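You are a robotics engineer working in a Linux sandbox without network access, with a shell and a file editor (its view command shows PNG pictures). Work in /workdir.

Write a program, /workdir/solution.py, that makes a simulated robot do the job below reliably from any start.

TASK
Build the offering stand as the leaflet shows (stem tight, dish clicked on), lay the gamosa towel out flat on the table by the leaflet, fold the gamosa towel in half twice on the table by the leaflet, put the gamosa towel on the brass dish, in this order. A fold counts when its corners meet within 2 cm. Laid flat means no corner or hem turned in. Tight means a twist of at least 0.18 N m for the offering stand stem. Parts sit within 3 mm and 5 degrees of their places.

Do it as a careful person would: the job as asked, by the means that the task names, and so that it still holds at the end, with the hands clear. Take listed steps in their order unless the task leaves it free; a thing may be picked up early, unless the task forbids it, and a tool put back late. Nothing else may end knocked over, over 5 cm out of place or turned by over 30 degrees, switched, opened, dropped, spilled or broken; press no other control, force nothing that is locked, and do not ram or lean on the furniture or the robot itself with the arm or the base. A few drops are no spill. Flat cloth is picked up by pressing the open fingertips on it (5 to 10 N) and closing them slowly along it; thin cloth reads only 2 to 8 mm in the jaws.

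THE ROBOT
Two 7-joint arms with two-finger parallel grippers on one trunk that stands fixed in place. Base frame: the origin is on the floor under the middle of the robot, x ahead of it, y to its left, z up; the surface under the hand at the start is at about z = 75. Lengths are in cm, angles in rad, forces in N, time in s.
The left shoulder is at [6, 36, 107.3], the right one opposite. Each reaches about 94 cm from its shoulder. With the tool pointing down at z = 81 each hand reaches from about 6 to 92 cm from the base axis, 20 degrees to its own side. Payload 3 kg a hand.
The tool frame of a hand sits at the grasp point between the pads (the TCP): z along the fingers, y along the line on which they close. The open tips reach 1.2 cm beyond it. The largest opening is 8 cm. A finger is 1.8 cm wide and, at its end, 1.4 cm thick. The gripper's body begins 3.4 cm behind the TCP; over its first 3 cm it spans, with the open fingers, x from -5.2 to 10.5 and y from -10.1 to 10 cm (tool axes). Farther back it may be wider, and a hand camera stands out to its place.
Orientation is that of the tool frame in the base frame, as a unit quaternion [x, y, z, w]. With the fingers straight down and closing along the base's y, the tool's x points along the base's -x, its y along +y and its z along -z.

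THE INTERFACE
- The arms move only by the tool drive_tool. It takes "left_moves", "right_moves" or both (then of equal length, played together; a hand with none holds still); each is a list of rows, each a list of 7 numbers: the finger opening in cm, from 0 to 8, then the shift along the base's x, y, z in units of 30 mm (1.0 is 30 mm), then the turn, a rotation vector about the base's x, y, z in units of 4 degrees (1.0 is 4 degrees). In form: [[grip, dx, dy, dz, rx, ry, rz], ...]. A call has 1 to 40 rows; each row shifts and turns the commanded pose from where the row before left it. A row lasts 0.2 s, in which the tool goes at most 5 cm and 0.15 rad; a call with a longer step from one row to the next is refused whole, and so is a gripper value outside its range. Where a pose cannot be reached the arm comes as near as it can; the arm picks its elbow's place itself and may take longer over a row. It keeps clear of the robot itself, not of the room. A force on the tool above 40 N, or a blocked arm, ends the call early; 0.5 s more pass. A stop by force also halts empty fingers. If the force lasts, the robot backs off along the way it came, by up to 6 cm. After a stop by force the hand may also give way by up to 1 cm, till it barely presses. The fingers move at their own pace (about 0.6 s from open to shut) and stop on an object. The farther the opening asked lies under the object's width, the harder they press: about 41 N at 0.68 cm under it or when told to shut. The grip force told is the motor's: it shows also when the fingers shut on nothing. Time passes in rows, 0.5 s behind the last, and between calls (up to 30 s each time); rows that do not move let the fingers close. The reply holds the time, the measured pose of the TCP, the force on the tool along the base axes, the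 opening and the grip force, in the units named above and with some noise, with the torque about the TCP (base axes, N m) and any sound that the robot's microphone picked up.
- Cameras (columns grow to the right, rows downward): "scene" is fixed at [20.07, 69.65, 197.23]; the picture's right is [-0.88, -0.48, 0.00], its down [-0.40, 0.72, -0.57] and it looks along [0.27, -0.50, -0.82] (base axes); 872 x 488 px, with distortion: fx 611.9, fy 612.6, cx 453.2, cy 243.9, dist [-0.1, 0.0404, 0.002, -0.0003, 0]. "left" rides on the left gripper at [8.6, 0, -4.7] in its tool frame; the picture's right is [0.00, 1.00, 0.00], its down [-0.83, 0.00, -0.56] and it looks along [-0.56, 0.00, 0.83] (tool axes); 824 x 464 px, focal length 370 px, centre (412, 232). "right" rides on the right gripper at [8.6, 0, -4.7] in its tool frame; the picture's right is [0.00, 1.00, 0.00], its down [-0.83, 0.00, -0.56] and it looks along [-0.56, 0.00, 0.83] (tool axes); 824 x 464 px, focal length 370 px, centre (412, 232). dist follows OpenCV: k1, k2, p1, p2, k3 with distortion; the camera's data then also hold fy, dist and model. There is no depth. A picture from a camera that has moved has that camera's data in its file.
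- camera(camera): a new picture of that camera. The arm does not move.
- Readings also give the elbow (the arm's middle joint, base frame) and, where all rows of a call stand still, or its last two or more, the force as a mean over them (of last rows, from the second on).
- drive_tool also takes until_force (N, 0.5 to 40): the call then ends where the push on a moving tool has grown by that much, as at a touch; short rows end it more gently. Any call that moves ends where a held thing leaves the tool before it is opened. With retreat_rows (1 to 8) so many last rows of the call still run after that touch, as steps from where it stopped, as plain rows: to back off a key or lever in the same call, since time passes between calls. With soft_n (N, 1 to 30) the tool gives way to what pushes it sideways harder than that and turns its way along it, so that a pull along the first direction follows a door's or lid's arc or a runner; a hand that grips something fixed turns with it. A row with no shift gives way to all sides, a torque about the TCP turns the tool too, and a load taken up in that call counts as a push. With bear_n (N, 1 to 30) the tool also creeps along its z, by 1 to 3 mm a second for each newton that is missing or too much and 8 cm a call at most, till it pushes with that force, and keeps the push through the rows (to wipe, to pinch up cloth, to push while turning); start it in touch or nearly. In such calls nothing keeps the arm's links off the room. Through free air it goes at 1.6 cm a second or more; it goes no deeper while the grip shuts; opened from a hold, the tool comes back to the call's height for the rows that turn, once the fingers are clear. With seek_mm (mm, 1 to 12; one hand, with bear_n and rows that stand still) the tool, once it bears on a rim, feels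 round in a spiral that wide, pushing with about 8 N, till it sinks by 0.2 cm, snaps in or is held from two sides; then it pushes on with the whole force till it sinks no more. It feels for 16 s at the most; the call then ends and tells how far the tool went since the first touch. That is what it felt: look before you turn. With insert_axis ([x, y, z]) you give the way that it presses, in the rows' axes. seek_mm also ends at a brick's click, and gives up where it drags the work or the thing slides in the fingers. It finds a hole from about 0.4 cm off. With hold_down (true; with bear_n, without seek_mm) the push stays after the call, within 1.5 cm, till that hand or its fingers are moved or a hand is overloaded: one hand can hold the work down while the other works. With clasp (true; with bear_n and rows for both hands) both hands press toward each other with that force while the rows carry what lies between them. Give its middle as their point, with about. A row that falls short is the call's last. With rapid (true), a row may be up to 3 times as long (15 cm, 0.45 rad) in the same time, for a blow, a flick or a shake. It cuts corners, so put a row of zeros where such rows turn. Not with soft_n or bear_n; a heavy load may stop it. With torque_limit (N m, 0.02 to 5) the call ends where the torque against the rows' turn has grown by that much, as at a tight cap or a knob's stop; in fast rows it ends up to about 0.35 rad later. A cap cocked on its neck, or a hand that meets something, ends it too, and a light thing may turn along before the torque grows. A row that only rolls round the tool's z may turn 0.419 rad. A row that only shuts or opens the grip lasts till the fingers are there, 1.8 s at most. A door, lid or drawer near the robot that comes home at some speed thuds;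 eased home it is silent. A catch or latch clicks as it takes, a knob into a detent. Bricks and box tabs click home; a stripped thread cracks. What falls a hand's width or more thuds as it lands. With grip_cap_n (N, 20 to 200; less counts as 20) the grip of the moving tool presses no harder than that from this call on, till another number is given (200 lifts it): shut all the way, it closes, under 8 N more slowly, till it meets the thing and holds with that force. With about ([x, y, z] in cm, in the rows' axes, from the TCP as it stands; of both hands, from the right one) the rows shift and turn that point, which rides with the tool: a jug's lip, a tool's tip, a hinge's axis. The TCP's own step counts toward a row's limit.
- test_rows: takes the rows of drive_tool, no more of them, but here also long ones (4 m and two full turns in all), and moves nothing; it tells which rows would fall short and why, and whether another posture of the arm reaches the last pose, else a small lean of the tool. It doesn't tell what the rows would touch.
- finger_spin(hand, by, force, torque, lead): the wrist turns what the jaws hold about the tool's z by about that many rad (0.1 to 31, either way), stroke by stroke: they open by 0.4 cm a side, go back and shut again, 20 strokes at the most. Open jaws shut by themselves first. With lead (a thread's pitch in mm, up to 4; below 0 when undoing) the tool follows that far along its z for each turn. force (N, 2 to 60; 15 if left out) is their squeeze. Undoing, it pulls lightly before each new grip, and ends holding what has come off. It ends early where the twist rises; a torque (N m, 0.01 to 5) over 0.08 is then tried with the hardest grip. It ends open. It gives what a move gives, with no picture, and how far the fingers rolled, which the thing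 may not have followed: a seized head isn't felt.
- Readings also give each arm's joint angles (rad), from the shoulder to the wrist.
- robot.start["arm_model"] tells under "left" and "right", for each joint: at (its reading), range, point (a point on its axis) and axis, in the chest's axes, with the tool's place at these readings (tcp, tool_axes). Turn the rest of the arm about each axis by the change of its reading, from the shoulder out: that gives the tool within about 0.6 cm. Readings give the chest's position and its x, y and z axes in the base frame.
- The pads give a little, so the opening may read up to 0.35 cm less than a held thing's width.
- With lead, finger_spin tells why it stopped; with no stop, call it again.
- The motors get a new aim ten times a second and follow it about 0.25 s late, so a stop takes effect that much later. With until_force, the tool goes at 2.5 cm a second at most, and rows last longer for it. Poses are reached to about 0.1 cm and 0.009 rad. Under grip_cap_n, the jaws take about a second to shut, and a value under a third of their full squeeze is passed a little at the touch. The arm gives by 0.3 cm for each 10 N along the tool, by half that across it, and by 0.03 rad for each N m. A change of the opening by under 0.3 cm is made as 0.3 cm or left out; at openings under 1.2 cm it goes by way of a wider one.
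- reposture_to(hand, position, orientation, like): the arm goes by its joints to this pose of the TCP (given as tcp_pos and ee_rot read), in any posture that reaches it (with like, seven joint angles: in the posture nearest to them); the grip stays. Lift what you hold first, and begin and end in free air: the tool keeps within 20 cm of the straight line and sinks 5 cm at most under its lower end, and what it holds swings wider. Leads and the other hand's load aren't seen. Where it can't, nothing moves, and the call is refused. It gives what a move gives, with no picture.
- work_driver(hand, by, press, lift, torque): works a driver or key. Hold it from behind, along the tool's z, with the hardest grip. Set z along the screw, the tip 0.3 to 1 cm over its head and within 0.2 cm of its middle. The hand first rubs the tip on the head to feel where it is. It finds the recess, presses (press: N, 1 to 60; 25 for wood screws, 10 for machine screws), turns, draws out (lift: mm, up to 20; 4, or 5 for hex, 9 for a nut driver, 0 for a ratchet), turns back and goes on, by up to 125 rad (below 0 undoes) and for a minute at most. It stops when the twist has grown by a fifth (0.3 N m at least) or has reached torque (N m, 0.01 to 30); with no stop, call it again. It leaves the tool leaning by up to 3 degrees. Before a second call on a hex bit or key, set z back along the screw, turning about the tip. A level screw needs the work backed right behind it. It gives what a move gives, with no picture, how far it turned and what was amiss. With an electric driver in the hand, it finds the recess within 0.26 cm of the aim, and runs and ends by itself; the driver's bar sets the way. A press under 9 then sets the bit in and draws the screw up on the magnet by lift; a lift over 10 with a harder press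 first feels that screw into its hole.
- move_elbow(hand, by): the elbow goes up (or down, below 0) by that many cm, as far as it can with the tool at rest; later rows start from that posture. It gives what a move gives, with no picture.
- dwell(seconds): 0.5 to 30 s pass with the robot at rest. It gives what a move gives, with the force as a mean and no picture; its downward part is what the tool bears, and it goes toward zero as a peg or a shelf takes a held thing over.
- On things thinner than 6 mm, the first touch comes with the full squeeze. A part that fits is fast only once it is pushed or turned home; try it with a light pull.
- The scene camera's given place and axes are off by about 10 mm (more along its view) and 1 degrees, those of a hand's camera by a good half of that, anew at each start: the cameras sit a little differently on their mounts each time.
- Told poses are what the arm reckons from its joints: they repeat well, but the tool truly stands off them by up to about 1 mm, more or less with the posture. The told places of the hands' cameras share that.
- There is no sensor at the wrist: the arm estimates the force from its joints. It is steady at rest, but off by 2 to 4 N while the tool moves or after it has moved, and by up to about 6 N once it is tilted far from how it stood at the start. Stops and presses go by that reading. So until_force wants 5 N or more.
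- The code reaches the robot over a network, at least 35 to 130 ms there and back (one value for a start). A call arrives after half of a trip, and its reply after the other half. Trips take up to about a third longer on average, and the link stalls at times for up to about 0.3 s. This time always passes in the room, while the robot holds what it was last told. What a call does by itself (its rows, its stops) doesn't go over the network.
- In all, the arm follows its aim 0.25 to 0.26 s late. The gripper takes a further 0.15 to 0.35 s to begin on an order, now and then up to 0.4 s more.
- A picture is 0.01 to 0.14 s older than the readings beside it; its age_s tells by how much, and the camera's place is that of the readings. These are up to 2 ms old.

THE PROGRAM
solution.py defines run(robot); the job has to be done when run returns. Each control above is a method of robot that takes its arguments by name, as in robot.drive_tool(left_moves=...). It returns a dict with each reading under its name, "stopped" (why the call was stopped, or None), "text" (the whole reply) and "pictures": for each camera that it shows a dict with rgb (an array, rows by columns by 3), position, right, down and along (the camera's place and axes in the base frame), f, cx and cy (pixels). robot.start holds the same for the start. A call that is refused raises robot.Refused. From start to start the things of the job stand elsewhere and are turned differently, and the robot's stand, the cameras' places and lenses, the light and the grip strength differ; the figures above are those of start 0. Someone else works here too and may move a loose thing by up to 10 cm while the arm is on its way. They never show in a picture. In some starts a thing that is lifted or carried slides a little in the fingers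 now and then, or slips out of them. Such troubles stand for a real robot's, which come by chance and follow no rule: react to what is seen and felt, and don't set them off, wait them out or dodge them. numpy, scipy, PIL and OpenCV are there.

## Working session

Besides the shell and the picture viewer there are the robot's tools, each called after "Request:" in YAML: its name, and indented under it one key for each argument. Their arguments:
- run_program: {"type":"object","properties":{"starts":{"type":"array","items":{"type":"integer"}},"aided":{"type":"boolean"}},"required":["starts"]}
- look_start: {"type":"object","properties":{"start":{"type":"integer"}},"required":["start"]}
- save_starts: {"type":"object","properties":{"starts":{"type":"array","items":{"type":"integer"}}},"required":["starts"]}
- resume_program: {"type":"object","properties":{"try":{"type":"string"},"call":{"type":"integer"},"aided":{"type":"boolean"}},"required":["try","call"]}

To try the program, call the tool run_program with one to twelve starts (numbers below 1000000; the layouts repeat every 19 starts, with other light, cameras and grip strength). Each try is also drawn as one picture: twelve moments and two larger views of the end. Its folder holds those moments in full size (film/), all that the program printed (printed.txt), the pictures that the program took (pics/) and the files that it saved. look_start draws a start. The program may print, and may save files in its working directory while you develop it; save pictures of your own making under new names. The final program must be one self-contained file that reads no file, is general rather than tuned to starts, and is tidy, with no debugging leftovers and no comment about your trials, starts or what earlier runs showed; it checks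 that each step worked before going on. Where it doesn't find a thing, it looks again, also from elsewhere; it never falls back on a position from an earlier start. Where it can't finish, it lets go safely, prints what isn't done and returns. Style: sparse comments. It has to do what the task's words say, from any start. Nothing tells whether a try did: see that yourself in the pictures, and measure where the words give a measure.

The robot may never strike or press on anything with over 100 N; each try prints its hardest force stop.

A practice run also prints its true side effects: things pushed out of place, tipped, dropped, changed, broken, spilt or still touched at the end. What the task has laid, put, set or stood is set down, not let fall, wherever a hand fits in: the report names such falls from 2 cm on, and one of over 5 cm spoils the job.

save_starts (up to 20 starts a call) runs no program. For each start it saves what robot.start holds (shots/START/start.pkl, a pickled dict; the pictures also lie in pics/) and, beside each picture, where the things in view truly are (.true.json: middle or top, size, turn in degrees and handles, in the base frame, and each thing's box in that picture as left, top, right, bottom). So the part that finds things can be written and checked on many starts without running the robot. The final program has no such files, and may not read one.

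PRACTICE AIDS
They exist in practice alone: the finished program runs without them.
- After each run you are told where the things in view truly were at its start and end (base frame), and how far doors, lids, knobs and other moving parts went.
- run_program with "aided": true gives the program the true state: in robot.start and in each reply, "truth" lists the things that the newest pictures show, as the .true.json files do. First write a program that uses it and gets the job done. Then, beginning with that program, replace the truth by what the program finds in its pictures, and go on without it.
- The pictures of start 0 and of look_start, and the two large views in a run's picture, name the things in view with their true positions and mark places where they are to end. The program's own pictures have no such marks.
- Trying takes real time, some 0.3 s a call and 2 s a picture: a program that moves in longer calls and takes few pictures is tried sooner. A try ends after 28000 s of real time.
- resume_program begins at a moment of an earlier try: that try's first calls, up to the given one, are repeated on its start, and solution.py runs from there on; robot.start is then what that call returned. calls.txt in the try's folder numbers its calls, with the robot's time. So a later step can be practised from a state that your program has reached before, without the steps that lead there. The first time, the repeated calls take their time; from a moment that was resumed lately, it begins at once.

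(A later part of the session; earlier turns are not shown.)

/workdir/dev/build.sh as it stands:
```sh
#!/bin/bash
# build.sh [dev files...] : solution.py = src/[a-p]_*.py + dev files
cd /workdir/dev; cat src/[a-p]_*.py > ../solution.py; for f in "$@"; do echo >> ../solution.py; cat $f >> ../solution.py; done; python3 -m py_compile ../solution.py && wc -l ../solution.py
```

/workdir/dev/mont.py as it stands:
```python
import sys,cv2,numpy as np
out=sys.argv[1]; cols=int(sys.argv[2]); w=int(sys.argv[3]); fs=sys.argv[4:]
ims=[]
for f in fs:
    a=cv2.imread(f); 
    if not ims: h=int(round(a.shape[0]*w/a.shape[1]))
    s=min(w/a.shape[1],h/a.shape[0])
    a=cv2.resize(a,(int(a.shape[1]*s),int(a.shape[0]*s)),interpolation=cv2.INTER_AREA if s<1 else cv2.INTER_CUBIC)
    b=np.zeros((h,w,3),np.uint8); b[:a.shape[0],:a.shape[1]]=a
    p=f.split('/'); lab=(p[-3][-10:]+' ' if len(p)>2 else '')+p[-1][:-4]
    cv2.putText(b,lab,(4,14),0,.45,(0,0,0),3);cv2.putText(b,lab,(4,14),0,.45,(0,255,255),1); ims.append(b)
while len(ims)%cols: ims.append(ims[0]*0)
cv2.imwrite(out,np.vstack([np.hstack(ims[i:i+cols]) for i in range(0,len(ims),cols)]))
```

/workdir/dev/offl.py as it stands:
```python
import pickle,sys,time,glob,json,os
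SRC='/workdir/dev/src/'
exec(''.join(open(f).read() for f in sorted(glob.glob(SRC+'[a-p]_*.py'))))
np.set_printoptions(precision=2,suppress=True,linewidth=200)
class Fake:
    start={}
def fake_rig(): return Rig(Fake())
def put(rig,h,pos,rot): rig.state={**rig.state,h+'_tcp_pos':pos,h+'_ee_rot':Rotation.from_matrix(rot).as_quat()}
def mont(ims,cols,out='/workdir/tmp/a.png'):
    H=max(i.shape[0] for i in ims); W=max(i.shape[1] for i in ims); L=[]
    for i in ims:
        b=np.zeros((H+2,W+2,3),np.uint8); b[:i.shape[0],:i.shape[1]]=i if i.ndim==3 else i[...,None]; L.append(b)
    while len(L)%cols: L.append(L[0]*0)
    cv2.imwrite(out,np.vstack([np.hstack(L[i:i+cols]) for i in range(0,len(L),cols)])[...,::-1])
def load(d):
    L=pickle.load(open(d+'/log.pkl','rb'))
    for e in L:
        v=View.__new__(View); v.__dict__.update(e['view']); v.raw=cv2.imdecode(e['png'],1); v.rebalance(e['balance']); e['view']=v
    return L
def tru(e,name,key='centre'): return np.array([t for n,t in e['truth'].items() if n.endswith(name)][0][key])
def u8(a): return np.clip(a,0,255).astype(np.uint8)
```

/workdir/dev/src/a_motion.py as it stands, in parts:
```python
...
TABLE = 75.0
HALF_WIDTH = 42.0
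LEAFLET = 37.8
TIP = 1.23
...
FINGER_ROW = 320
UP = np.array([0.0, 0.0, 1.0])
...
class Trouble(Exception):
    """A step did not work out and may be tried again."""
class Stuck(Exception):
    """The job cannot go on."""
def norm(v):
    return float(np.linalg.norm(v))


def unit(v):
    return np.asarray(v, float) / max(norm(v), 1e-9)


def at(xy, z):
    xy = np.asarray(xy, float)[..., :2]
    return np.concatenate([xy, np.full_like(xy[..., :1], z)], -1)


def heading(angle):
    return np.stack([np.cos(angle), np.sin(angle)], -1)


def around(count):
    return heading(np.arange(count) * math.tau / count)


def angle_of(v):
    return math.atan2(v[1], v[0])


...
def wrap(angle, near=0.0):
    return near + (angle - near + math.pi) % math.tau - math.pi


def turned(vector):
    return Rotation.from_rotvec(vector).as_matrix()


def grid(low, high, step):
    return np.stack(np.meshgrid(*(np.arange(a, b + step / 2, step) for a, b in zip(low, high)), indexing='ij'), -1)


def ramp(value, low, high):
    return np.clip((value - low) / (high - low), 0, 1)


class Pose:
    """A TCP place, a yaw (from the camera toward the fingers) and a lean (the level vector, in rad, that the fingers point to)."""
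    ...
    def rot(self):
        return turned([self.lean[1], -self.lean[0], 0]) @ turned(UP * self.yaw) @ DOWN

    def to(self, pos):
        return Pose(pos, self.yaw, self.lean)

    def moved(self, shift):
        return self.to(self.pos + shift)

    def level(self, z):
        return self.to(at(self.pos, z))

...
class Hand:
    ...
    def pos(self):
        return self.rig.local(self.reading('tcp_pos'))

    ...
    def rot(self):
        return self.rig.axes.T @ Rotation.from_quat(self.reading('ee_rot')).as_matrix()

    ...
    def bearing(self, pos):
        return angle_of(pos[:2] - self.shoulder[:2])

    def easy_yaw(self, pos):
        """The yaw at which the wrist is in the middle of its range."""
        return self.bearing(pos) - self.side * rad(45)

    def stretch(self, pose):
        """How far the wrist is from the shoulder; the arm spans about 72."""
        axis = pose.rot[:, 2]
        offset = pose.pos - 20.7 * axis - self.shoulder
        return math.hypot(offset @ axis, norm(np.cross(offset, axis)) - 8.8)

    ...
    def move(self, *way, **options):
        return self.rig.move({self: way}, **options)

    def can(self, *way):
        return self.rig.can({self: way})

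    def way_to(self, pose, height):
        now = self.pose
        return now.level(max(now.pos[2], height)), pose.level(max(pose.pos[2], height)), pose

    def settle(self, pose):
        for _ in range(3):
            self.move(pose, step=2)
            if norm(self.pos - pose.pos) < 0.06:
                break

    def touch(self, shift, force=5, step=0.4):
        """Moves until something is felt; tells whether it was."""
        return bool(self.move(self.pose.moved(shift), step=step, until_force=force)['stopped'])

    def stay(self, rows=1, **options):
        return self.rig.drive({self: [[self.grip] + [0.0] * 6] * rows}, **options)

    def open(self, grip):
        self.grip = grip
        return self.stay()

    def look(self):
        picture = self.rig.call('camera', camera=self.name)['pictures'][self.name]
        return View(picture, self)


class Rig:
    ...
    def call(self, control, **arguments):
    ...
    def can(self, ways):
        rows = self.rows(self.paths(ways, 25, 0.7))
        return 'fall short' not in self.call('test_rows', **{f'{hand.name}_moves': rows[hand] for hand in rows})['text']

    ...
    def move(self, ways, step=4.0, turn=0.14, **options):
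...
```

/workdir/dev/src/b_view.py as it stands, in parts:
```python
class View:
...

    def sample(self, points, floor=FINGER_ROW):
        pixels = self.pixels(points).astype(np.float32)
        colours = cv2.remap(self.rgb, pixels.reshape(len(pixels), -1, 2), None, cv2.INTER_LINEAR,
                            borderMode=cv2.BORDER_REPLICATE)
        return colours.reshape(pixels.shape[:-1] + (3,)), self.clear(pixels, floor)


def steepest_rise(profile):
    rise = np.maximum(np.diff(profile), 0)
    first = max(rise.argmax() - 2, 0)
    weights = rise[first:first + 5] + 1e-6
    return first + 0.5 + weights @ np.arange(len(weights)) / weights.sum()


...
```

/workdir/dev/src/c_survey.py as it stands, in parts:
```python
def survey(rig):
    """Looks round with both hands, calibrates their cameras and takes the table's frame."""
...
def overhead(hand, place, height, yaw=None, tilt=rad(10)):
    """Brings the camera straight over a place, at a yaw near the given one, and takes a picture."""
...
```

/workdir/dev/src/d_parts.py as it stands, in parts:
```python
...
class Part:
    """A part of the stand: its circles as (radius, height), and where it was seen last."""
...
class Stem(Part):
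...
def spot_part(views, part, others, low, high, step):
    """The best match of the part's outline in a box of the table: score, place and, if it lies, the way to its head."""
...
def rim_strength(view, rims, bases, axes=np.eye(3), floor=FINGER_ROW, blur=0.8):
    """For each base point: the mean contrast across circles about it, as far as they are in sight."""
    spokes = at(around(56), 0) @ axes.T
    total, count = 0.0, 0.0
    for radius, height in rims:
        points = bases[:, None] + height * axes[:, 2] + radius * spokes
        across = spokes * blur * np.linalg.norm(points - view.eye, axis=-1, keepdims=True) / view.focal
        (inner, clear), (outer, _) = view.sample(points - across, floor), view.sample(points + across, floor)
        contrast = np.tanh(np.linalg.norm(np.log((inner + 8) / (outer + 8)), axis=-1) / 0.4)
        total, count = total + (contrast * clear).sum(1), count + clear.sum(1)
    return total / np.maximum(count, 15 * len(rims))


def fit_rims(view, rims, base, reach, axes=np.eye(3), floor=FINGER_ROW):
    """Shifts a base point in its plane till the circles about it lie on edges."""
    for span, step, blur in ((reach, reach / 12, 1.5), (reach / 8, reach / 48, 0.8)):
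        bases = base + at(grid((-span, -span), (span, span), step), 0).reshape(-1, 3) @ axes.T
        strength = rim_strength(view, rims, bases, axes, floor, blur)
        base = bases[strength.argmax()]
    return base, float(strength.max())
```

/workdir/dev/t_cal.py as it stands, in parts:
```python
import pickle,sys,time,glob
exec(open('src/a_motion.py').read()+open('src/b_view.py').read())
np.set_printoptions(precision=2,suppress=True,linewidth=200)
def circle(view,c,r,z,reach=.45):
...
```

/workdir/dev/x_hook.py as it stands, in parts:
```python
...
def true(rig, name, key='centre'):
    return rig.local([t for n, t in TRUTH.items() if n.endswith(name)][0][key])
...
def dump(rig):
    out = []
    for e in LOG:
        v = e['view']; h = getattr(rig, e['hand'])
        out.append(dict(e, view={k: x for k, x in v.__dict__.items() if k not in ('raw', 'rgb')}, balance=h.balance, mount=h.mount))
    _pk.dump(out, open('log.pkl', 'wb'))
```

```bash
cd /workdir/dev; cat >> src/d_parts.py <<'EOF'


def fit_held_dish(view, rims, pivot, base):
    """The base point and axes of a dish that has swung a little about the fingers and may have slid in them."""
    outward = unit(at(pivot - base, 0))

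    def placed(change):
        axes = turned(change[:3] / 15)
        return pivot + axes @ (base - pivot) + change[3] * outward + change[4] * UP, axes

    def cost(change, blur):
        base, axes = placed(change)
        return 0.02 * change[3:] @ change[3:] - rim_strength(view, rims, base[None], axes, 464, blur)[0]

    droop = np.cross(UP, -outward)
    change = min((np.r_[swing * UP + sag * droop, 0, 0] for swing in np.arange(-2, 2.1, 0.2) for sag in np.arange(-0.4, 2.1, 0.2)),
                 key=lambda change: cost(change, 3))
    for blur, size in ((4, 0.3), (2, 0.15), (1, 0.08)):
        fit = minimize(cost, change, (blur,), 'Nelder-Mead',
                       options={'initial_simplex': change + np.eye(6, 5) * size, 'xatol': 0.01, 'fatol': 1e-3})
        change = fit.x
    return *placed(change), -fit.fun
EOF
cat > src/e_stand.py <<'EOF'


def persist(what, step, recover, tries=4):
    trouble = None
    for _ in range(tries):
        try:
            if trouble:
                recover()
            return step()
        except Trouble as error:
            trouble = error
            print(f'Could not {what}: {trouble}.')
    raise Stuck(what)


def hand_points(pose, grip):
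    """Points on the outside of the fingers, the gripper and its camera."""
    fingers = [(x, grip / 2 + y, z) for x in (-0.9, 0.9) for y, z in ((0, 1.2), (1.4, 1.2), (1.6, -1), (2.6, -3))]
    body = [(x, y, z) for x in (-3.2, 3.2) for y in (0, 5, 10) for z in (-3.4, -9)] + [(-5.2, 0, -5), (7, 2, -3.4), (10.5, 3, -3.4)]
    half = np.array(fingers + body)
    return pose.pos + np.vstack([half, half * [1, -1, 1]]) @ pose.rot.T


class Stand:
    """Builds the stand with the right hand: foot, petal ring, silver collar, stem, dish."""
    SEAT, ROD_TOP, STEM_TOP, DISH_BASE = 81.4, 85.7, 91.2, 90.05

    def __init__(self, rig):
        self.rig, self.hand = rig, rig.right
        self.dish = Part('dish', brass, [(16.26, 3.45), (15.26, 3.5), (9.9, 1.2), (4.95, 1.15)], 13.5)
        self.foot = Part('foot', brass, [(7.48, 0.65), (6.75, 1.2)], 7.5)
        self.collar = Part('silver collar', silver, [(2.7, 1.3), (0.52, 2.0)], 2.7)
        self.stem = Stem('stem', brass, [(2.7, 6.5)], 2.7)
        self.ring = Part('petal ring', brass, [(2.7, 0.9), (0.52, 1.2)], 2.7)
        self.loose = [self.dish, self.foot, self.collar, self.stem, self.ring]

    def build(self, views):
        self.spot_all(views)
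        for what, step in (('put the petal ring on the rod', lambda: self.thread(self.ring, 0.0)),
                           ('put the silver collar on the rod', lambda: self.thread(self.collar, 1.2)),
                           ('put the stem on the rod', self.place_stem),
                           ('screw the stem tight', self.tighten),
                           ('set the dish on the stem', self.place_dish),
                           ('click the dish on', self.click)):
            persist(what, step, self.recover, 5)

    def others(self, part):
        return [other for other in self.loose if other is not part and other.place is not None]

    def spot_all(self, views):
        for index, part in enumerate(self.loose):
            known = [other for other in self.loose[:index] if other.place is not None]
            score, place, axis = spot_part(views, part, known, (0, -HALF_WIDTH), (LEAFLET + 8, HALF_WIDTH), 0.25)
            part.place, part.axis = (place, axis) if score > 0.3 else (None, None)

    def sweep(self):
        self.spot_all([overhead(self.hand, np.array(place), 38) for place in ((26, -30), (8, -30), (12, -10), (22, 4))])

    def find(self, part, yaw=None):
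        """Looks at a part from straight above, following it if it is no longer where it was."""
        for _ in range(5):
            if part.place is None:
                self.sweep()
                if part.place is None:
                    break
            view = overhead(self.hand, part.place, max(26, 22 + 1.2 * part.radius), yaw)
            for reach in (2, 13):
                score, place, axis = spot_part([view], part, self.others(part), part.place - reach, part.place + reach,
                                               0.12 if part.radius < 4 else 0.25)
                if score > (0.75 if part is self.stem else 0.4):
                    break
            if axis is None and place is not None:
                base, strength = fit_rims(view, part.rims, at(place, TABLE), 0.7)
                place, score = base[:2], score * (strength > 0.55)
            part.place, part.axis = (place, axis) if score > 0.35 else (None, None)
            if part.place is not None and norm(place - view.eye[:2]) < 2.5:
                return
        raise Trouble(f'the {part.name} was not found')

    def clearance(self, pose, grip, target=None):
        """How far the hand stays from the leaflet and from all parts but the target."""
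        points = hand_points(pose, grip)
        shapes = {self.foot: ((7.5, 1.3), (5.5, 3.2), (4, 4.8), (2.7, 16.5)), self.dish: ((16.3, 3.5),), self.stem: ((3.9, 6.6),)}
        gaps = [np.maximum(LEAFLET + 0.3 * (points[:, 2] - TABLE) - points[:, 0], abs(points[:, 1]) - 22)]
        for part in self.others(target):
            distance = np.linalg.norm(points[:, :2] - part.place, axis=1)
            gaps += [np.maximum(distance - radius, points[:, 2] - TABLE - top) for radius, top in shapes.get(part, ((2.7, 2),))]
        return np.min(gaps)

    def top_grasp(self, part, z, grip):
        easy = self.hand.easy_yaw(part.place)
        poses = [Pose(at(part.place, z), easy + rad(turn)) for turn in range(-120, 121, 6)]
        return max(poses, key=lambda pose: min(self.clearance(pose, grip, part), 2.5) - 0.3 * abs(pose.yaw - easy))

    def close_on(self, grasp, part, low, high):
        hand = self.hand
        hand.move(grasp.moved(-3 * grasp.rot[:, 2]), step=2.5, until_force=None)
        if hand.touch(grasp.pos - hand.pos, force=8, step=0.5):
            raise Trouble(f'a finger came down on something at the {part.name}')
        hand.settle(grasp)
        hand.open(0)
        if not low < hand.gap < high:
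            hand.open(7.5 if high > 3 else 3)
            raise Trouble(f'the {part.name} was not between the fingers')

    def pick_upright(self, part, z):
        hand = self.hand
        hand.grip = 7.2
        grasp = self.top_grasp(part, z, hand.grip)
        hand.move(*hand.way_to(grasp.level(z + 6.5), 93))
        base, strength = fit_rims(hand.look(), part.rims, at(part.place, TABLE), 1.2)
        if strength < 0.4 or norm(base[:2] - part.place) > 0.6:
            raise Trouble(f'the {part.name} has moved')
        self.close_on(grasp, part, 4.8, 5.7)
        return hand.pos[2] - TABLE

    def holding(self, part):
        if self.hand.gap < 0.2 or (part.radius < 4 and self.hand.gap < 4.6):
            raise Trouble(f'the {part.name} is no longer in the fingers')

    def follow_foot(self, view, least=0.4):
        base, strength = fit_rims(view, self.foot.rims, at(self.foot.place, TABLE), 1.0)
        if strength > least:
            self.foot.place = base[:2]
        return strength > least

    def over_rod(self, part, hold, z):
        """Carries a part, held that far above its base, till its hole is over the rod."""
        hand = self.hand
        for _ in range(3):
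            yaw = wrap(hand.pose.yaw, hand.easy_yaw(self.foot.place))
            hand.move(*hand.way_to(Pose(at(self.foot.place, z), yaw), z), step=2.5)
            self.holding(part)
            view, before = hand.look(), self.foot.place
            if self.follow_foot(view) and norm(self.foot.place - before) < 0.8:
                base, strength = fit_rims(view, part.rims[-1:], hand.pos - hold * UP, 0.8, floor=464)
                offset = base - hand.pos if strength > 0.3 else np.zeros(3)
                return hand.settle(Pose(at(self.foot.place - offset[:2], z), yaw))
            self.find(self.foot)
        raise Trouble('the foot was not where it was seen')

    def lower_onto_rod(self, seat, slack, step):
        hand = self.hand
        for seek in (5, 10, None):
            hand.touch(UP * (seat - 1.5 - hand.pos[2]), force=6, step=step)
            if hand.pos[2] < seat - 1:
                break
            if hand.pos[2] < seat + slack:
                return
            if seek:
                hand.stay(5, bear_n=8, seek_mm=seek)
                hand.move(hand.pose.moved(0.1 * UP))
        raise Trouble('it did not go onto the rod')

    def thread(self, part, below):
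        hand = self.hand
        self.find(self.foot)
        self.find(part)
        hold = self.pick_upright(part, TABLE + 1.5)
        away = unit(part.place - self.dish.place) * np.clip(20.5 - norm(part.place - self.dish.place), 0, 2.5)
        hand.move(hand.pose.moved(at(away, 0.8)), step=1)
        self.over_rod(part, hold, self.ROD_TOP + hold + 0.9)
        self.lower_onto_rod(self.SEAT + below + hold, 0.8, 0.4)
        self.holding(part)
        hand.open(7)
        self.loose.remove(part)
        hand.move(hand.pose.level(94))

    def free_spot(self, part, poses_at):
        """The pose at which a held part is set down: clear of the edges and of the other parts, and not far off."""
        options = []
        for spot in grid((6, -36), (32, 0), 2).reshape(-1, 2):
            room = min(norm(spot - other.place) - other.radius - part.radius for other in self.others(part))
            options += [(min(room, 3) + min(self.clearance(pose, 7, part), 2) - 0.04 * norm(spot - self.hand.pos[:2]), spot, pose)
                        for pose in poses_at(spot) if room > 0]
        return sorted(options, key=lambda option: -option[0])

    def set_down(self, pose, height):
        hand = self.hand
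        hand.move(*hand.way_to(pose.moved(1.5 * UP), height), step=2.5, turn=0.1)
        hand.touch(-3.5 * UP, force=5, step=0.3)
        hand.open(7.2)
        hand.move(hand.pose.moved(-5 * hand.rot[:, 2]), step=2)

    def raise_stem(self):
        """Takes the lying stem by its head, tips it upright and stands it on the table."""
        hand, stem = self.hand, self.stem
        head = at(stem.place + 2.65 * stem.axis, TABLE + 2.7)
        hand.grip = 7.6
        for yaw, lean in ((angle_of(-stem.axis), rad(22)), (angle_of(stem.axis), rad(43))):
            grasp = Pose(head, wrap(yaw, hand.easy_yaw(head)), -stem.axis * lean)
            way = hand.way_to(grasp.moved(-8 * grasp.rot[:, 2]), 95)
            for _, spot, upright in self.free_spot(stem, lambda spot: [
                    Pose(at(spot, TABLE + 5.85), grasp.yaw, stem.axis * (rad(83.5) - lean))])[:12:3]:
                carry = grasp.moved(3 * UP), grasp.to(upright.pos + 2.5 * UP), upright.moved(2.5 * UP)
                if hand.can(*way, grasp, *carry, upright):
                    hand.move(*way)
                    self.close_on(grasp, stem, 5.0, 5.7)
                    hand.move(*carry, step=2, turn=0.1)
                    self.holding(stem)
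                    self.set_down(upright, 0)
                    stem.place, stem.axis = spot, None
                    return self.straighten(spot)
        raise Trouble('the stem is out of reach')

    def straighten(self, place):
        """Lifts the hand and brings the arm back to its usual posture."""
        hand = self.hand
        hand.move(hand.pose.level(max(hand.pos[2], 102)))
        pose = Pose(at(place, 104), hand.easy_yaw(place))
        pose = pose.moved(at(heading(hand.bearing(place)), 0) * max(40 - hand.stretch(pose), 0))
        self.rig.call('reposture_to', hand=hand.name, position=(self.rig.origin + self.rig.axes @ pose.pos).tolist(),
                      orientation=Rotation.from_matrix(self.rig.axes @ pose.rot).as_quat().tolist(),
                      like=[0.1, 0.0, 0.1, 2.0, 0.0, 1.1, -0.8])
        hand.yaw = pose.yaw

    def place_stem(self):
        hand, stem = self.hand, self.stem
        self.find(stem)
        if stem.axis is not None:
            self.raise_stem()
            self.find(stem)
            if stem.axis is not None:
                raise Trouble('the stem fell over')
        hold = self.pick_upright(stem, TABLE + 6.0)
        self.over_rod(stem, hold, self.ROD_TOP + hold + 0.8)
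        self.lower_onto_rod(self.ROD_TOP - 0.5 + hold, 0.28, 0.2)
        self.holding(stem)
        hand.open(6.6)
        self.loose.remove(stem)

    def tighten(self):
        """Turns the stem stroke by stroke, bearing down so that the foot stays, till two strokes in a row meet the twist."""
        hand, turned_by, firm = self.hand, 0.0, 0
        if hand.pos[2] > 93:
            self.find(self.foot)
        for _ in range(14):
            hand.grip = 6.8
            z = self.STEM_TOP - 0.5 + 0.5 * ramp(turned_by, 26, 0)
            start = Pose(at(self.foot.place, z), hand.easy_yaw(self.foot.place) + rad(125))
            if firm:
                start.yaw = min(start.yaw, hand.pose.yaw + 0.8)
            hand.move(*hand.way_to(start, z + 2.5)[:2], turn=0.14)
            if not self.follow_foot(hand.look()):
                raise Trouble('the foot has moved')
            hand.touch(at(self.foot.place, z) - hand.pos, force=8, step=0.5)
            hand.settle(start.to(at(self.foot.place, z)))
            hand.open(0)
            self.holding(self.stem)
            pose = hand.pose
            reply = hand.move(Pose(pose.pos, pose.yaw - (0.8 if firm else 4.7)), turn=0.1 if firm else 0.3, bear_n=20, torque_limit=0.35)
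            turned_by += pose.yaw - hand.pose.yaw
            firm = firm + 1 if reply['stopped'] else 0
            hand.open(6.8)
            if firm == 2:
                break
        hand.move(hand.pose.level(self.STEM_TOP + 4))
        hand.grip = 2.0
        hand.move(hand.pose.level(self.STEM_TOP + 2.5))
        hand.touch(-2.5 * UP, step=0.2)
        top = hand.pos[2] - TIP
        hand.move(hand.pose.level(100))
        if firm < 2 or abs(top - self.STEM_TOP) > 0.35:
            raise Trouble('the stem is not down on the collar')

    def rim_grasp(self, centre, side, lift=0.0):
        """The fingers astride the dish's slanting wall, on the given side of its centre."""
        out = heading(side)
        return Pose(at(centre + 15.25 * out, TABLE + 2.95 + lift), side - math.pi / 2, -out * rad(23))

    def place_dish(self):
        hand, dish = self.hand, self.dish
        self.find(self.foot)
        self.find(dish)
        hand.grip = 3.0
        lift = self.STEM_TOP - TABLE
        plans = []
        for first, last in itertools.product(np.radians(np.arange(135, 230, 15)), np.radians(np.arange(90, 250, 15))):
            grasp, end = self.rim_grasp(dish.place, first), self.rim_grasp(self.foot.place, last, lift)
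            cost = (sum(max(abs(hand.stretch(pose) - 46) - 8, 0) for pose in (grasp, end)) + 3 * abs(first - math.pi)
                    + 2 * abs(last - first) + 10 * max(2 - self.clearance(grasp, 3, dish), 0))
            plans.append((cost, first, last))
        for _, first, last in sorted(plans)[:10]:
            grasp, clear = self.rim_grasp(dish.place, first), dish.place - [1.5, 0]
            way = hand.way_to(grasp.moved(-8 * grasp.rot[:, 2]), 98)
            carry = [self.rim_grasp(clear, first, 2), self.rim_grasp(clear, first, lift + 3)]
            carry += [self.rim_grasp(clear + (self.foot.place - clear) * part, first + (last - first) * part, lift + 3 + 2.5 * part)
                      for part in (0.25, 0.5, 0.75, 1)]
            if hand.can(*way, grasp, *carry, carry[-1].moved(-7 * UP)):
                break
        else:
            raise Trouble('the dish is out of reach')
        hand.move(*way)
        base, strength = fit_rims(hand.look(), dish.rims, at(dish.place, TABLE), 1.2)
        if strength < 0.4 or norm(base[:2] - dish.place) > 0.6:
            raise Trouble('the dish has moved')
        self.close_on(grasp, dish, 0.3, 0.9)
        hand.move(carry[0], step=0.6)
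        self.held_dish(hand.look(), first)
        hand.move(*carry[1:], step=2, turn=0.07)
        for _ in range(3):
            view = hand.look()
            base = self.held_dish(view, last)
            if not self.follow_foot(view, 0.3):
                raise Trouble('the foot has moved')
            miss = at(self.foot.place - base[:2], 0)
            hand.settle(hand.pose.moved(miss))
            if norm(miss) < 0.15:
                break
        hand.move(hand.pose.moved(UP * (self.STEM_TOP + 0.8 - base[2])), step=1.5)
        base = self.held_dish(hand.look(), last)
        hand.settle(hand.pose.moved(at(self.foot.place - base[:2], 0)))
        for seek in (6, 12, None):
            hand.touch(-3.5 * UP, step=0.2)
            if self.held_dish(hand.look(), last)[2] < self.DISH_BASE + 0.55:
                break
            if not seek:
                raise Trouble('the dish did not go onto the stem')
            hand.stay(5, bear_n=6, seek_mm=seek, insert_axis=[0, 0, -1])
            hand.move(hand.pose.moved(0.2 * UP))
        hand.open(3)
        hand.move(hand.pose.moved(-8 * hand.rot[:, 2]), step=2)
        self.loose.remove(dish)

    def held_dish(self, view, side):
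        self.holding(self.dish)
        pivot = self.hand.pos
        base, axes, strength = fit_held_dish(view, self.dish.rims, pivot, pivot - at(15.25 * heading(side), 2.95))
        if strength < 0.3 or axes[2, 2] < math.cos(rad(6)):
            raise Trouble('the dish hangs askew in the fingers')
        return base

    def see_dish(self):
        """The centre of the dish on its stem."""
        view = overhead(self.hand, self.foot.place, 46)
        base, strength = fit_rims(view, self.dish.rims, at(self.foot.place, self.DISH_BASE), 1.5)
        if strength < 0.6:
            raise Trouble('the dish does not sit level on the stem')
        self.dish.place = self.foot.place = base[:2]
        return self.dish.place

    def click(self):
        hand = self.hand
        centre = self.see_dish()
        hand.grip = 0
        hand.move(*hand.way_to(Pose(at(centre, self.DISH_BASE + 4.5), hand.easy_yaw(centre)), 102))
        hand.touch(-3 * UP, force=6, step=0.2)
        clicked = 'heard' in hand.stay(10, bear_n=29)
        if not clicked:
            hand.move(hand.pose.moved(0.5 * UP))
            clicked = 'heard' in hand.move(hand.pose.moved(-2.5 * UP), step=0.1, until_force=34)
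        hand.move(hand.pose.level(102), step=2)
        hand.open(8)
        self.see_dish()
        if not clicked:
            raise Trouble('no click was heard')

    def recover(self):
        """Sets down what the hand still holds, and looks at the parts anew."""
        hand = self.hand
        if hand.grip == 0 and hand.gap > 0.25:
            pose = hand.pose
            if hand.gap > 3:
                part = self.stem if self.collar not in self.loose else self.collar if self.ring not in self.loose else self.ring
                hand.move(pose.level(max(pose.pos[2], 93.5 if part is self.stem else 88.5)), step=2)
                pose = self.free_spot(part, lambda spot: [pose.to(at(spot, TABLE + (6 if part is self.stem else 1.5)))])[0][2]
                self.set_down(pose, 0)
            else:
                self.return_dish()
        hand.grip = max(hand.grip, 3)
        hand.move(hand.pose.level(max(hand.pos[2], 100)), step=2.5)
        hand.grip = 8
        self.straighten(np.array([18.0, -24.0]))
        if self.dish in self.loose:
            self.sweep()

    def return_dish(self):
        hand = self.hand
        side = angle_of(-hand.pose.lean)
        back = self.rim_grasp(self.dish.place - [1.5, 0], side)
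        if norm(back.pos[:2] - hand.pos[:2]) > 3:
            hand.move(*hand.way_to(back, self.STEM_TOP + 8)[:2], step=2)
        hand.move(back.level(min(hand.pos[2], TABLE + 9)), step=2)
        hand.move(back.moved(0.3 * UP), step=0.5, until_force=12)
        hand.open(3)
        hand.move(hand.pose.moved(-6 * hand.rot[:, 2]), step=2)
EOF
sed -i 's/, step=2.5, until_force=None)/, step=2.5)/' src/e_stand.py
cat >> x_hook.py <<'EOF'
VERB = [1]
def watch(owner, name, show):
    f = getattr(owner, name) if not isinstance(owner, dict) else owner[name]
    def g(*a, **k):
        r = f(*a, **k)
        if VERB[0]:
            s = show(r, *a, **k)
            if s: print(s, end=' ')
        return r
    owner.__setitem__(name, g) if isinstance(owner, dict) else setattr(owner, name, g)
_drive = Rig.drive
def _d(self, rows, **o):
    try: return _drive(self, rows, **o)
    except Trouble as t:
        print('\n  !call', CALLS[0], t, [(h.name[0], h.pos.round(1).tolist(), h.gap) for h in rows]); raise
Rig.drive = _d
EOF
cat > x_stand.py <<'EOF'
watch(globals(), 'fit_rims', lambda r, v, rims, base, *a, **k: 'r%.0f:%.2f[%.2f %.2f]' % (rims[0][0], r[1], *(r[0] - base)[:2]))
watch(globals(), 'fit_held_dish', lambda r, *a: 'D%.2f %s t%.1f e%s' % (r[2], r[0].round(2), math.degrees(math.acos(r[1][2, 2])), (r[0] + 1.75 * r[1][:, 2] - true(RIG[0], 'dish')).round(1)))
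watch(Hand, 'touch', lambda r, h, *a, **k: 'z%.2f' % h.pos[2] if r else '')
watch(Rig, 'drive', lambda r, g, rows, **k: ('SEEK ' * ('seek_mm' in k) + ('tq%.2f ' % r['right_torque'][2] if 'torque_limit' in k and r['stopped'] else '') + r.get('heard', '')))
_p = persist
def persist(what, *a):
    print('\n[%d %s]' % (CALLS[0], what[:16]), end=' '); return _p(what, *a)
RIG = []
def run(robot):
    rig = Rig(robot); RIG[:] = [rig]
    try:
        views = survey(rig); st = Stand(rig); st.build(views)
    except Stuck as t: print('STUCK', t)
    finally: dump(rig)
    print('\nSTATE', CALLS[0], dict(origin=rig.origin.tolist(), yaw=angle_of(rig.axes[:, 0]), dish=st.dish.place.tolist()))
EOF
./build.sh x_hook.py x_stand.py
```

```text
1019 ../solution.py
```

Request:
run_program:
  starts: [103,114]
  aided: true

```text
start 103: the program ran to its end; ended at 531 s after 377 calls; force stops 0; side effects: none; picture: runs/049_start103/film.png
truly, at the start (base frame, cm): offering stand foot middle [53.9, -29.9, 80.3], turned -87.0 degrees; petal ring middle [39.5, -19.8, 75.6], turned 3.0 degrees; silver collar middle [40.3, -27.1, 76.0], turned -9.0 degrees; offering stand stem middle [39.0, -37.1, 77.4], turned -150.0 degrees; brass dish middle [54.0, -4.0, 76.7], turned -90.0 degrees; gamosa towel middle [47.5, 26.8, 76.9], its own corners [[41.2, 30.7, 76.1], [41.1, 17.8, 78.3], [50.0, 12.1, 76.1], [53.4, 31.9, 75.1]], 28% lying open; table by the leaflet top [54.5, 0.0, 75.0], turned -90.0 degrees; brass dish top [54.0, -4.0, 76.5], turned -90.0 degrees; offering stand leaflet middle [80.0, 0.0, 88.3], turned -90.0 degrees
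truly, at the end (base frame, cm): petal ring middle [56.5, -28.2, 82.0], turned -9.0 degrees; brass dish middle [56.5, -28.2, 91.8], turned -144.0 degrees; gamosa towel middle [47.5, 26.8, 76.9], its own corners [[41.2, 30.7, 76.1], [41.1, 17.8, 78.3], [50.0, 12.1, 76.2], [53.4, 31.9, 75.1]], 28% lying open; table by the leaflet top [54.5, 0.0, 75.0], turned -90.0 degrees; brass dish top [56.5, -28.2, 91.5], turned -144.0 degrees; offering stand leaflet middle [80.0, 0.0, 88.3], turned -90.0 degrees

[15 put the petal ri] r7:0.88[0.15 -0.04] r3:0.89[0.03 0.04] r3:0.79[0.10 0.10] r7:0.66[-0.04 0.00] r1:0.77[0.03 0.28] z82.94 
[36 put the silver c] r7:0.90[-0.04 0.00] r3:0.86[0.10 0.03] r3:0.60[0.10 0.00] r7:0.60[-0.04 -0.08] r1:0.62[-0.07 0.12] z84.14 
[59 put the stem on ] z81.08 r3:0.85[-0.01 0.06] r3:0.89[0.03 0.00] r7:0.63[0.00 -0.02] r3:0.83[-0.17 0.03] z91.61 SEEK  z91.19 
[93 screw the stem t] r7:0.75[0.40 0.44] r7:0.73[0.19 0.04] r7:0.74[0.17 0.08] r7:0.71[0.31 0.08] r7:0.72[0.25 0.21] r7:0.73[0.15 0.08] tq0.28  r7:0.70[0.19 0.23] tq0.04  z92.51 
[154 set the dish on ] r7:0.90[0.15 0.07] r16:0.94[0.00 0.07] r16:0.48[0.45 -0.07] D0.23 [19.65 -4.87 76.59] t1.7 e[0.  0.6 0.2] Could not set the dish on the stem: the dish hangs askew in the fingers.
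r7:0.91[0.13 0.07] r16:0.93[-0.01 0.10] r16:0.46[0.38 -0.17] D0.37 [18.82 -4.98 77.52] t1.4 e[0.1 0.1 0.4] D0.45 [ 23.28 -28.92  96.57] t1.4 e[0.  0.2 0.4] r7:0.60[-0.23 0.23] D0.37 [ 23.28 -28.86  96.39] t1.3 e[0.3 0.1 0.3] r7:0.60[0.00 -0.02] D0.40 [ 22.53 -28.87  96.42] t1.5 e[-0.   0.1  0.4] r7:0.58[0.04 0.06] D0.37 [ 22.9  -28.8   92.04] t0.8 e[-0.3  0.2  0.6] z92.93 D0.54 [ 22.98 -29.03  90.6 ] t1.1 e[-0.2  0.2  0.4] SEEK  z92.79 D0.41 [ 23.15 -28.64  90.82] t2.4 e[-0.2  0.2  0.4] SEEK  z92.82 D0.17 [ 21.88 -29.93  90.21] t1.4 e[-3.  -1.5 -0.2] Could not set the dish on the stem: the dish hangs askew in the fingers.
r7:0.90[0.16 0.10] r16:0.93[-0.01 0.07] r16:0.44[0.40 -0.15] D0.20 [17.27 -4.66 76.51] t2.3 e[-0.5 -0.1  0.4] Could not set the dish on the stem: the dish hangs askew in the fingers.
r7:0.91[-0.07 0.13] r16:0.93[0.13 0.09] r16:0.46[0.40 -0.17] D0.25 [17.31 -2.97 77.38] t1.5 e[0.3 0.5 0.5] Could not set the dish on the stem: the dish hangs askew in the fingers.
r7:0.91[-0.09 0.12] r16:0.93[0.22 0.07] r16:0.42[0.38 -0.12] D0.39 [15.62 -3.39 77.4 ] t1.5 e[-0.1  0.1  0.3] D0.38 [ 25.12 -28.17  96.68] t0.7 e[0.  0.2 0.4] r7:0.57[-0.17 0.21] D0.43 [ 24.7  -28.21  96.57] t1.2 e[0.  0.1 0.3] r7:0.59[-0.06 0.08] D0.36 [ 24.95 -28.09  96.39] t1.6 e[0.3 0.1 0.2] r7:0.57[-0.02 -0.04] D0.47 [ 24.5  -27.94  92.01] t2.0 e[0.  0.1 0.4] z92.98 D0.45 [ 24.91 -28.16  90.63] t1.5 e[0.1 0.3 0.4] SEEK  z92.89 D0.46 [ 24.45 -28.65  90.48] t0.9 e[ 0.4 -0.   0. ] 
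[366 click the dish o] r16:0.75[-0.69 -0.41] z93.04 snap r16:0.87[0.00 0.09] 
STATE 377 {'origin': [32.5, 0.5, 0.0], 'yaw': 0.0, 'dish': [24.014999999999997, -28.405833333333344]}

start 114: the program crashed; ended at 311 s after 225 calls; force stops 1, the hardest at 40 N; side effects: xo dish on the floor; picture: runs/049_start114/film.png
truly, at the start (base frame, cm): offering stand foot middle [77.1, -29.2, 80.3], turned -91.0 degrees; petal ring middle [59.9, -17.0, 75.6], turned -21.0 degrees; silver collar middle [61.4, -27.8, 76.0], turned -9.0 degrees; offering stand stem middle [60.2, -37.5, 77.4], turned -160.0 degrees; brass dish middle [74.0, -4.0, 76.7], turned -90.0 degrees; gamosa towel middle [67.5, 26.8, 76.9], its own corners [[61.2, 30.7, 76.1], [61.1, 17.8, 78.3], [70.0, 12.1, 76.1], [73.4, 31.9, 75.1]], 28% lying open; table by the leaflet top [74.5, 0.0, 75.0], turned -90.0 degrees; brass dish top [74.0, -4.0, 76.5], turned -90.0 degrees
truly, at the end (base frame, cm): offering stand foot middle [78.1, -30.3, 80.3], turned -92.0 degrees; petal ring middle [78.1, -30.4, 82.0], turned -21.0 degrees; silver collar middle [78.0, -30.2, 83.6], turned -10.0 degrees; offering stand stem middle [78.1, -30.3, 87.9], turned -133.0 degrees; brass dish middle [44.6, -17.1, 1.7], turned 74.0 degrees; gamosa towel middle [67.5, 26.8, 76.9], its own corners [[61.2, 30.7, 76.1], [61.1, 17.8, 78.3], [70.0, 12.1, 76.1], [73.4, 31.9, 75.1]], 28% lying open; table by the leaflet top [74.5, 0.0, 75.0], turned -90.0 degrees; brass dish top [44.6, -17.1, 2.0], turned 74.0 degrees; offering stand leaflet middle [100.0, 0.0, 88.3], turned -90.0 degrees

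[15 put the petal ri] r7:0.86[0.10 0.04] r3:0.88[0.09 0.01] r3:0.82[0.03 -0.02] r7:0.66[-0.08 -0.06] r1:0.99[-0.05 0.02] z82.93 
[36 put the silver c] r7:0.86[0.03 0.04] r3:0.72[-0.04 0.00] r3:0.76[-0.02 -0.07] r7:0.65[-0.08 0.08] r1:0.83[0.05 -0.13] z84.14 
[56 put the stem on ] z81.03 r3:0.80[0.00 0.00] r3:0.82[-0.05 -0.05] r7:0.67[-0.10 -0.04] r3:0.88[-0.10 -0.02] z91.20 
[88 screw the stem t] r7:0.74[0.04 0.13] r7:0.71[0.10 0.04] r7:0.73[0.08 0.10] r7:0.72[0.06 0.02] r7:0.71[0.19 0.17] r7:0.72[0.19 0.12] tq0.13  r7:0.70[0.12 0.00] tq-0.19  z92.45 
[147 set the dish on ] r7:0.87[0.06 -0.03] r16:0.93[0.03 -0.03] r16:0.48[0.40 0.00] D0.23 [20.09 -3.88 76.76] t0.9 e[-0.6 -0.4  0.4] Could not set the dish on the stem: the dish hangs askew in the fingers.

  !call 164 the arm met something [('r', [4.5, -3.8, 80.6], 0.62)]
Could not set the dish on the stem: the arm met something.

  !call 165 it slipped out of the fingers [('r', [5.1, -3.4, 80.4], 0.0)]
Could not set the dish on the stem: it slipped out of the fingers.
thud r7:0.87[0.07 -0.01] Could not set the dish on the stem: the dish was not found.
r7:0.87[0.07 0.00] Could not set the dish on the stem: the dish was not found.
STUCK set the dish on the stem
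Traceback (most recent call last):
  File "solution.py", line 1019, in run
    print('\nSTATE', CALLS[0], dict(origin=rig.origin.tolist(), yaw=angle_of(rig.axes[:, 0]), dish=st.dish.place.tolist()))
                                                                                                   ^^^^^^^^^^^^^^^^^^^^
AttributeError: 'NoneType' object has no attribute 'tolist'
```

```bash
cd /workdir; sed -n 150,175p runs/049_start114/calls.txt | cut -c1-200; ls runs/049_start114/film; python3 dev/mont.py tmp/a.png 3 640 runs/049_start114/pics/15[0-9]_right.png runs/049_start114/pics/16[0-9]_right.png runs/049_start114/film/0[789]*.png
```

```text
150 236.9 s camera
151 237.0 s test_rows
152 240.0 s drive_tool
153 240.1 s camera
154 240.2 s test_rows
155 243.4 s drive_tool
156 243.5 s camera
157 244.8 s drive_tool
158 246.8 s drive_tool
159 247.6 s drive_tool
160 248.4 s drive_tool
161 250.4 s drive_tool
162 252.1 s drive_tool
163 252.2 s camera
164 257.4 s drive_tool
165 260.1 s drive_tool
166 263.0 s drive_tool
167 264.4 s drive_tool
168 267.6 s reposture_to
169 267.6 s test_rows
170 270.4 s drive_tool
171 270.5 s camera
172 270.6 s test_rows
173 272.6 s drive_tool
174 272.7 s camera
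175 272.8 s test_rows
00_0s.png
01_18s.png
02_42s.png
03_60s.png
04_78s.png
05_102s.png
06_122s.png
07_155s.png
08_184s.png
09_216s.png
10_273s.png
11_311s.png
```

View /workdir/tmp/a.png

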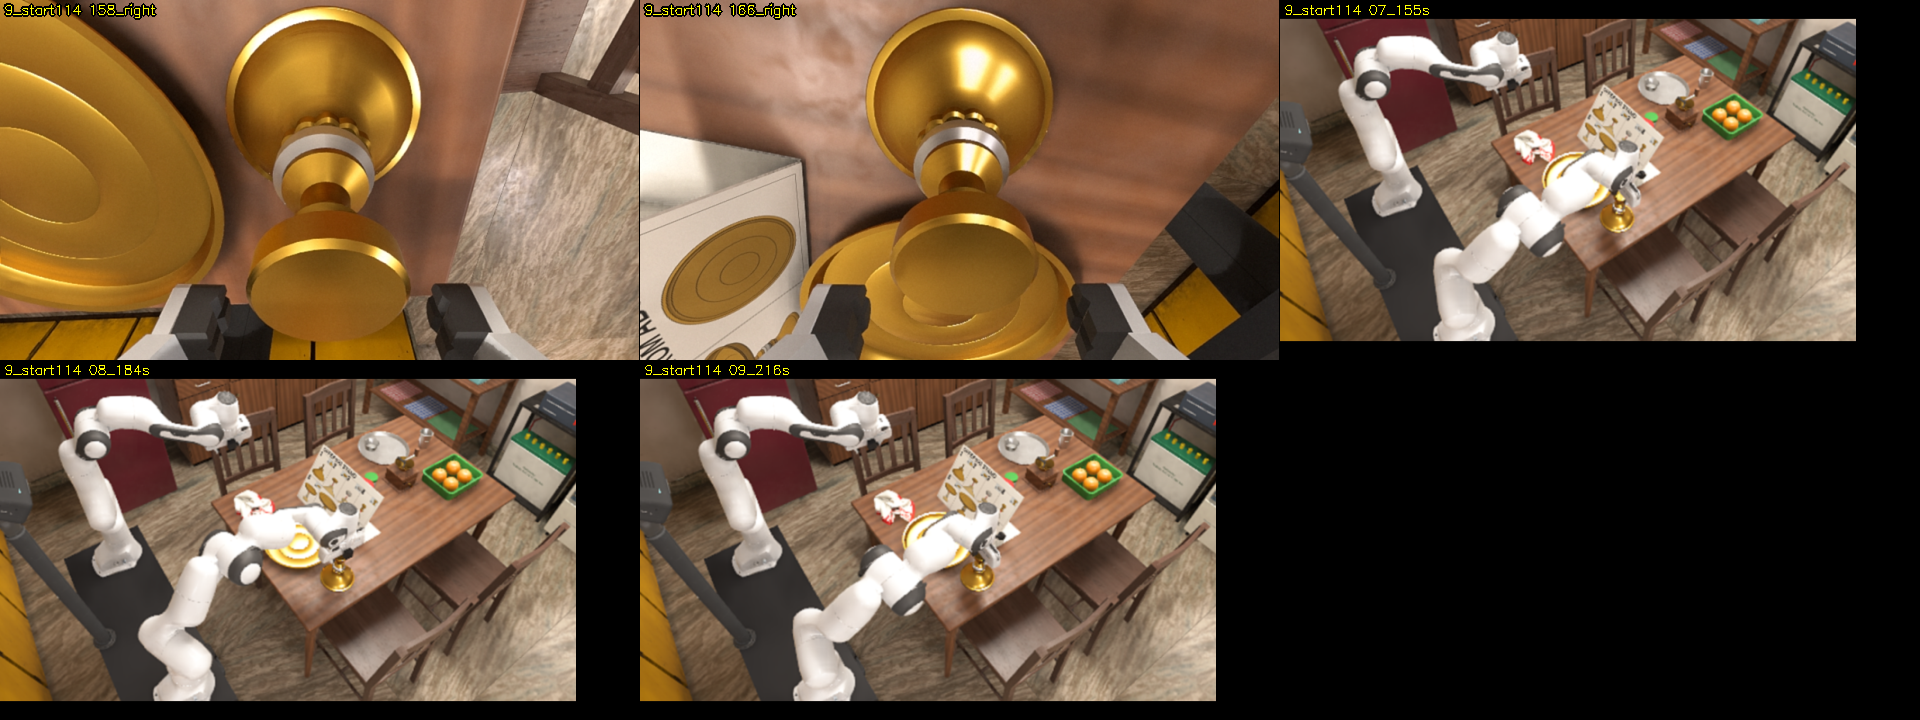

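```bash
cd /workdir/dev; python3 - <<'EOF'
p='src/b_view.py'; s=open(p).read()
old=s[s.index("    def sample(self, points"):s.index("def steepest_rise")]
s=s.replace(old,'''    def colours(self, pixels):
        pixels = pixels.astype(np.float32)
        colours = cv2.remap(self.rgb, pixels.reshape(len(pixels), -1, 2), None, cv2.INTER_LINEAR, borderMode=cv2.BORDER_REPLICATE)
        return colours.reshape(pixels.shape[:-1] + (3,))

    def sample(self, points, floor=FINGER_ROW):
        pixels = self.pixels(points)
        return self.colours(pixels), self.clear(pixels, floor)


''')
open(p,'w').write(s)
p='src/d_parts.py'; s=open(p).read()
old=s[s.index("    spokes = at(around(56), 0) @ axes.T"):s.index("def fit_rims")]
s=s.replace(old,'''    total, count = 0.0, 0.0
    for radius, height in rims:
        pixels = view.pixels(bases[:, None] + at(radius * around(64), height) @ axes.T)
        across = (np.roll(pixels, 1, 1) - np.roll(pixels, -1, 1))[..., ::-1] * [1, -1]
        across *= blur / (np.linalg.norm(across, axis=-1, keepdims=True) + 1e-6)
        step = np.log((view.colours(pixels + across) + 8) / (view.colours(pixels - across) + 8))
        clear = view.clear(pixels, floor)
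        total, count = total + (np.tanh(np.linalg.norm(step, axis=-1) / 0.3) * clear).sum(1), count + clear.sum(1)
    return total / np.maximum(count, 15 * len(rims))


''')
open(p,'w').write(s)
p='src/e_stand.py'; s=open(p).read()
s=s.replace("side = angle_of(-hand.pose.lean)","side = hand.pose.yaw + math.pi / 2")
open(p,'w').write(s)
EOF
cat > t_dish.py <<'EOF'
exec(open('offl.py').read())
L=load('../runs/049_start103'); ims=[]
R=[(16.26,3.45),(15.26,3.5),(14.5,1.6),(9.9,1.2),(4.95,1.15)]
for e in L:
    if e['by'][0]=='place_dish' and len(ims)<4 and e['call'] not in ():
        if len(ims)==1 and e['call']<200: pass
        v=e['view']; t=[x for n,x in e['truth'].items() if n.endswith('dish')][0]; c=t['centre']+[.05,.2,-1.72]; a=u8(v.rgb).copy(); print(e['call'],c,t['tilt'],e['pos'])
        if e['grip']>0 and ims: continue
        for r,z in R:
            for q in v.pixels(c+at(r*around(120),z)): cv2.circle(a,(int(q[0]*8),int(q[1]*8)),8,(0,0,255),-1,cv2.LINE_AA,3) if abs(q).max()<2000 else 0
        ims.append(a)
mont(ims,2)
EOF
python3 t_dish.py
```

```text
165 [21.55 -4.3  74.98] 0 [ 3.75  0.56 85.3 ]
171 [19.75 -5.3  76.38] 3 [ 5.19 -0.27 79.98]
202 [20.05 -5.2  74.98] 0 [ 4.06  4.09 85.32]
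210 [18.75 -4.8  77.18] 1 [ 5.28  2.49 79.98]
212 [ 23.35 -28.9   96.18] 2 [ 15.6  -15.82  99.68]
```

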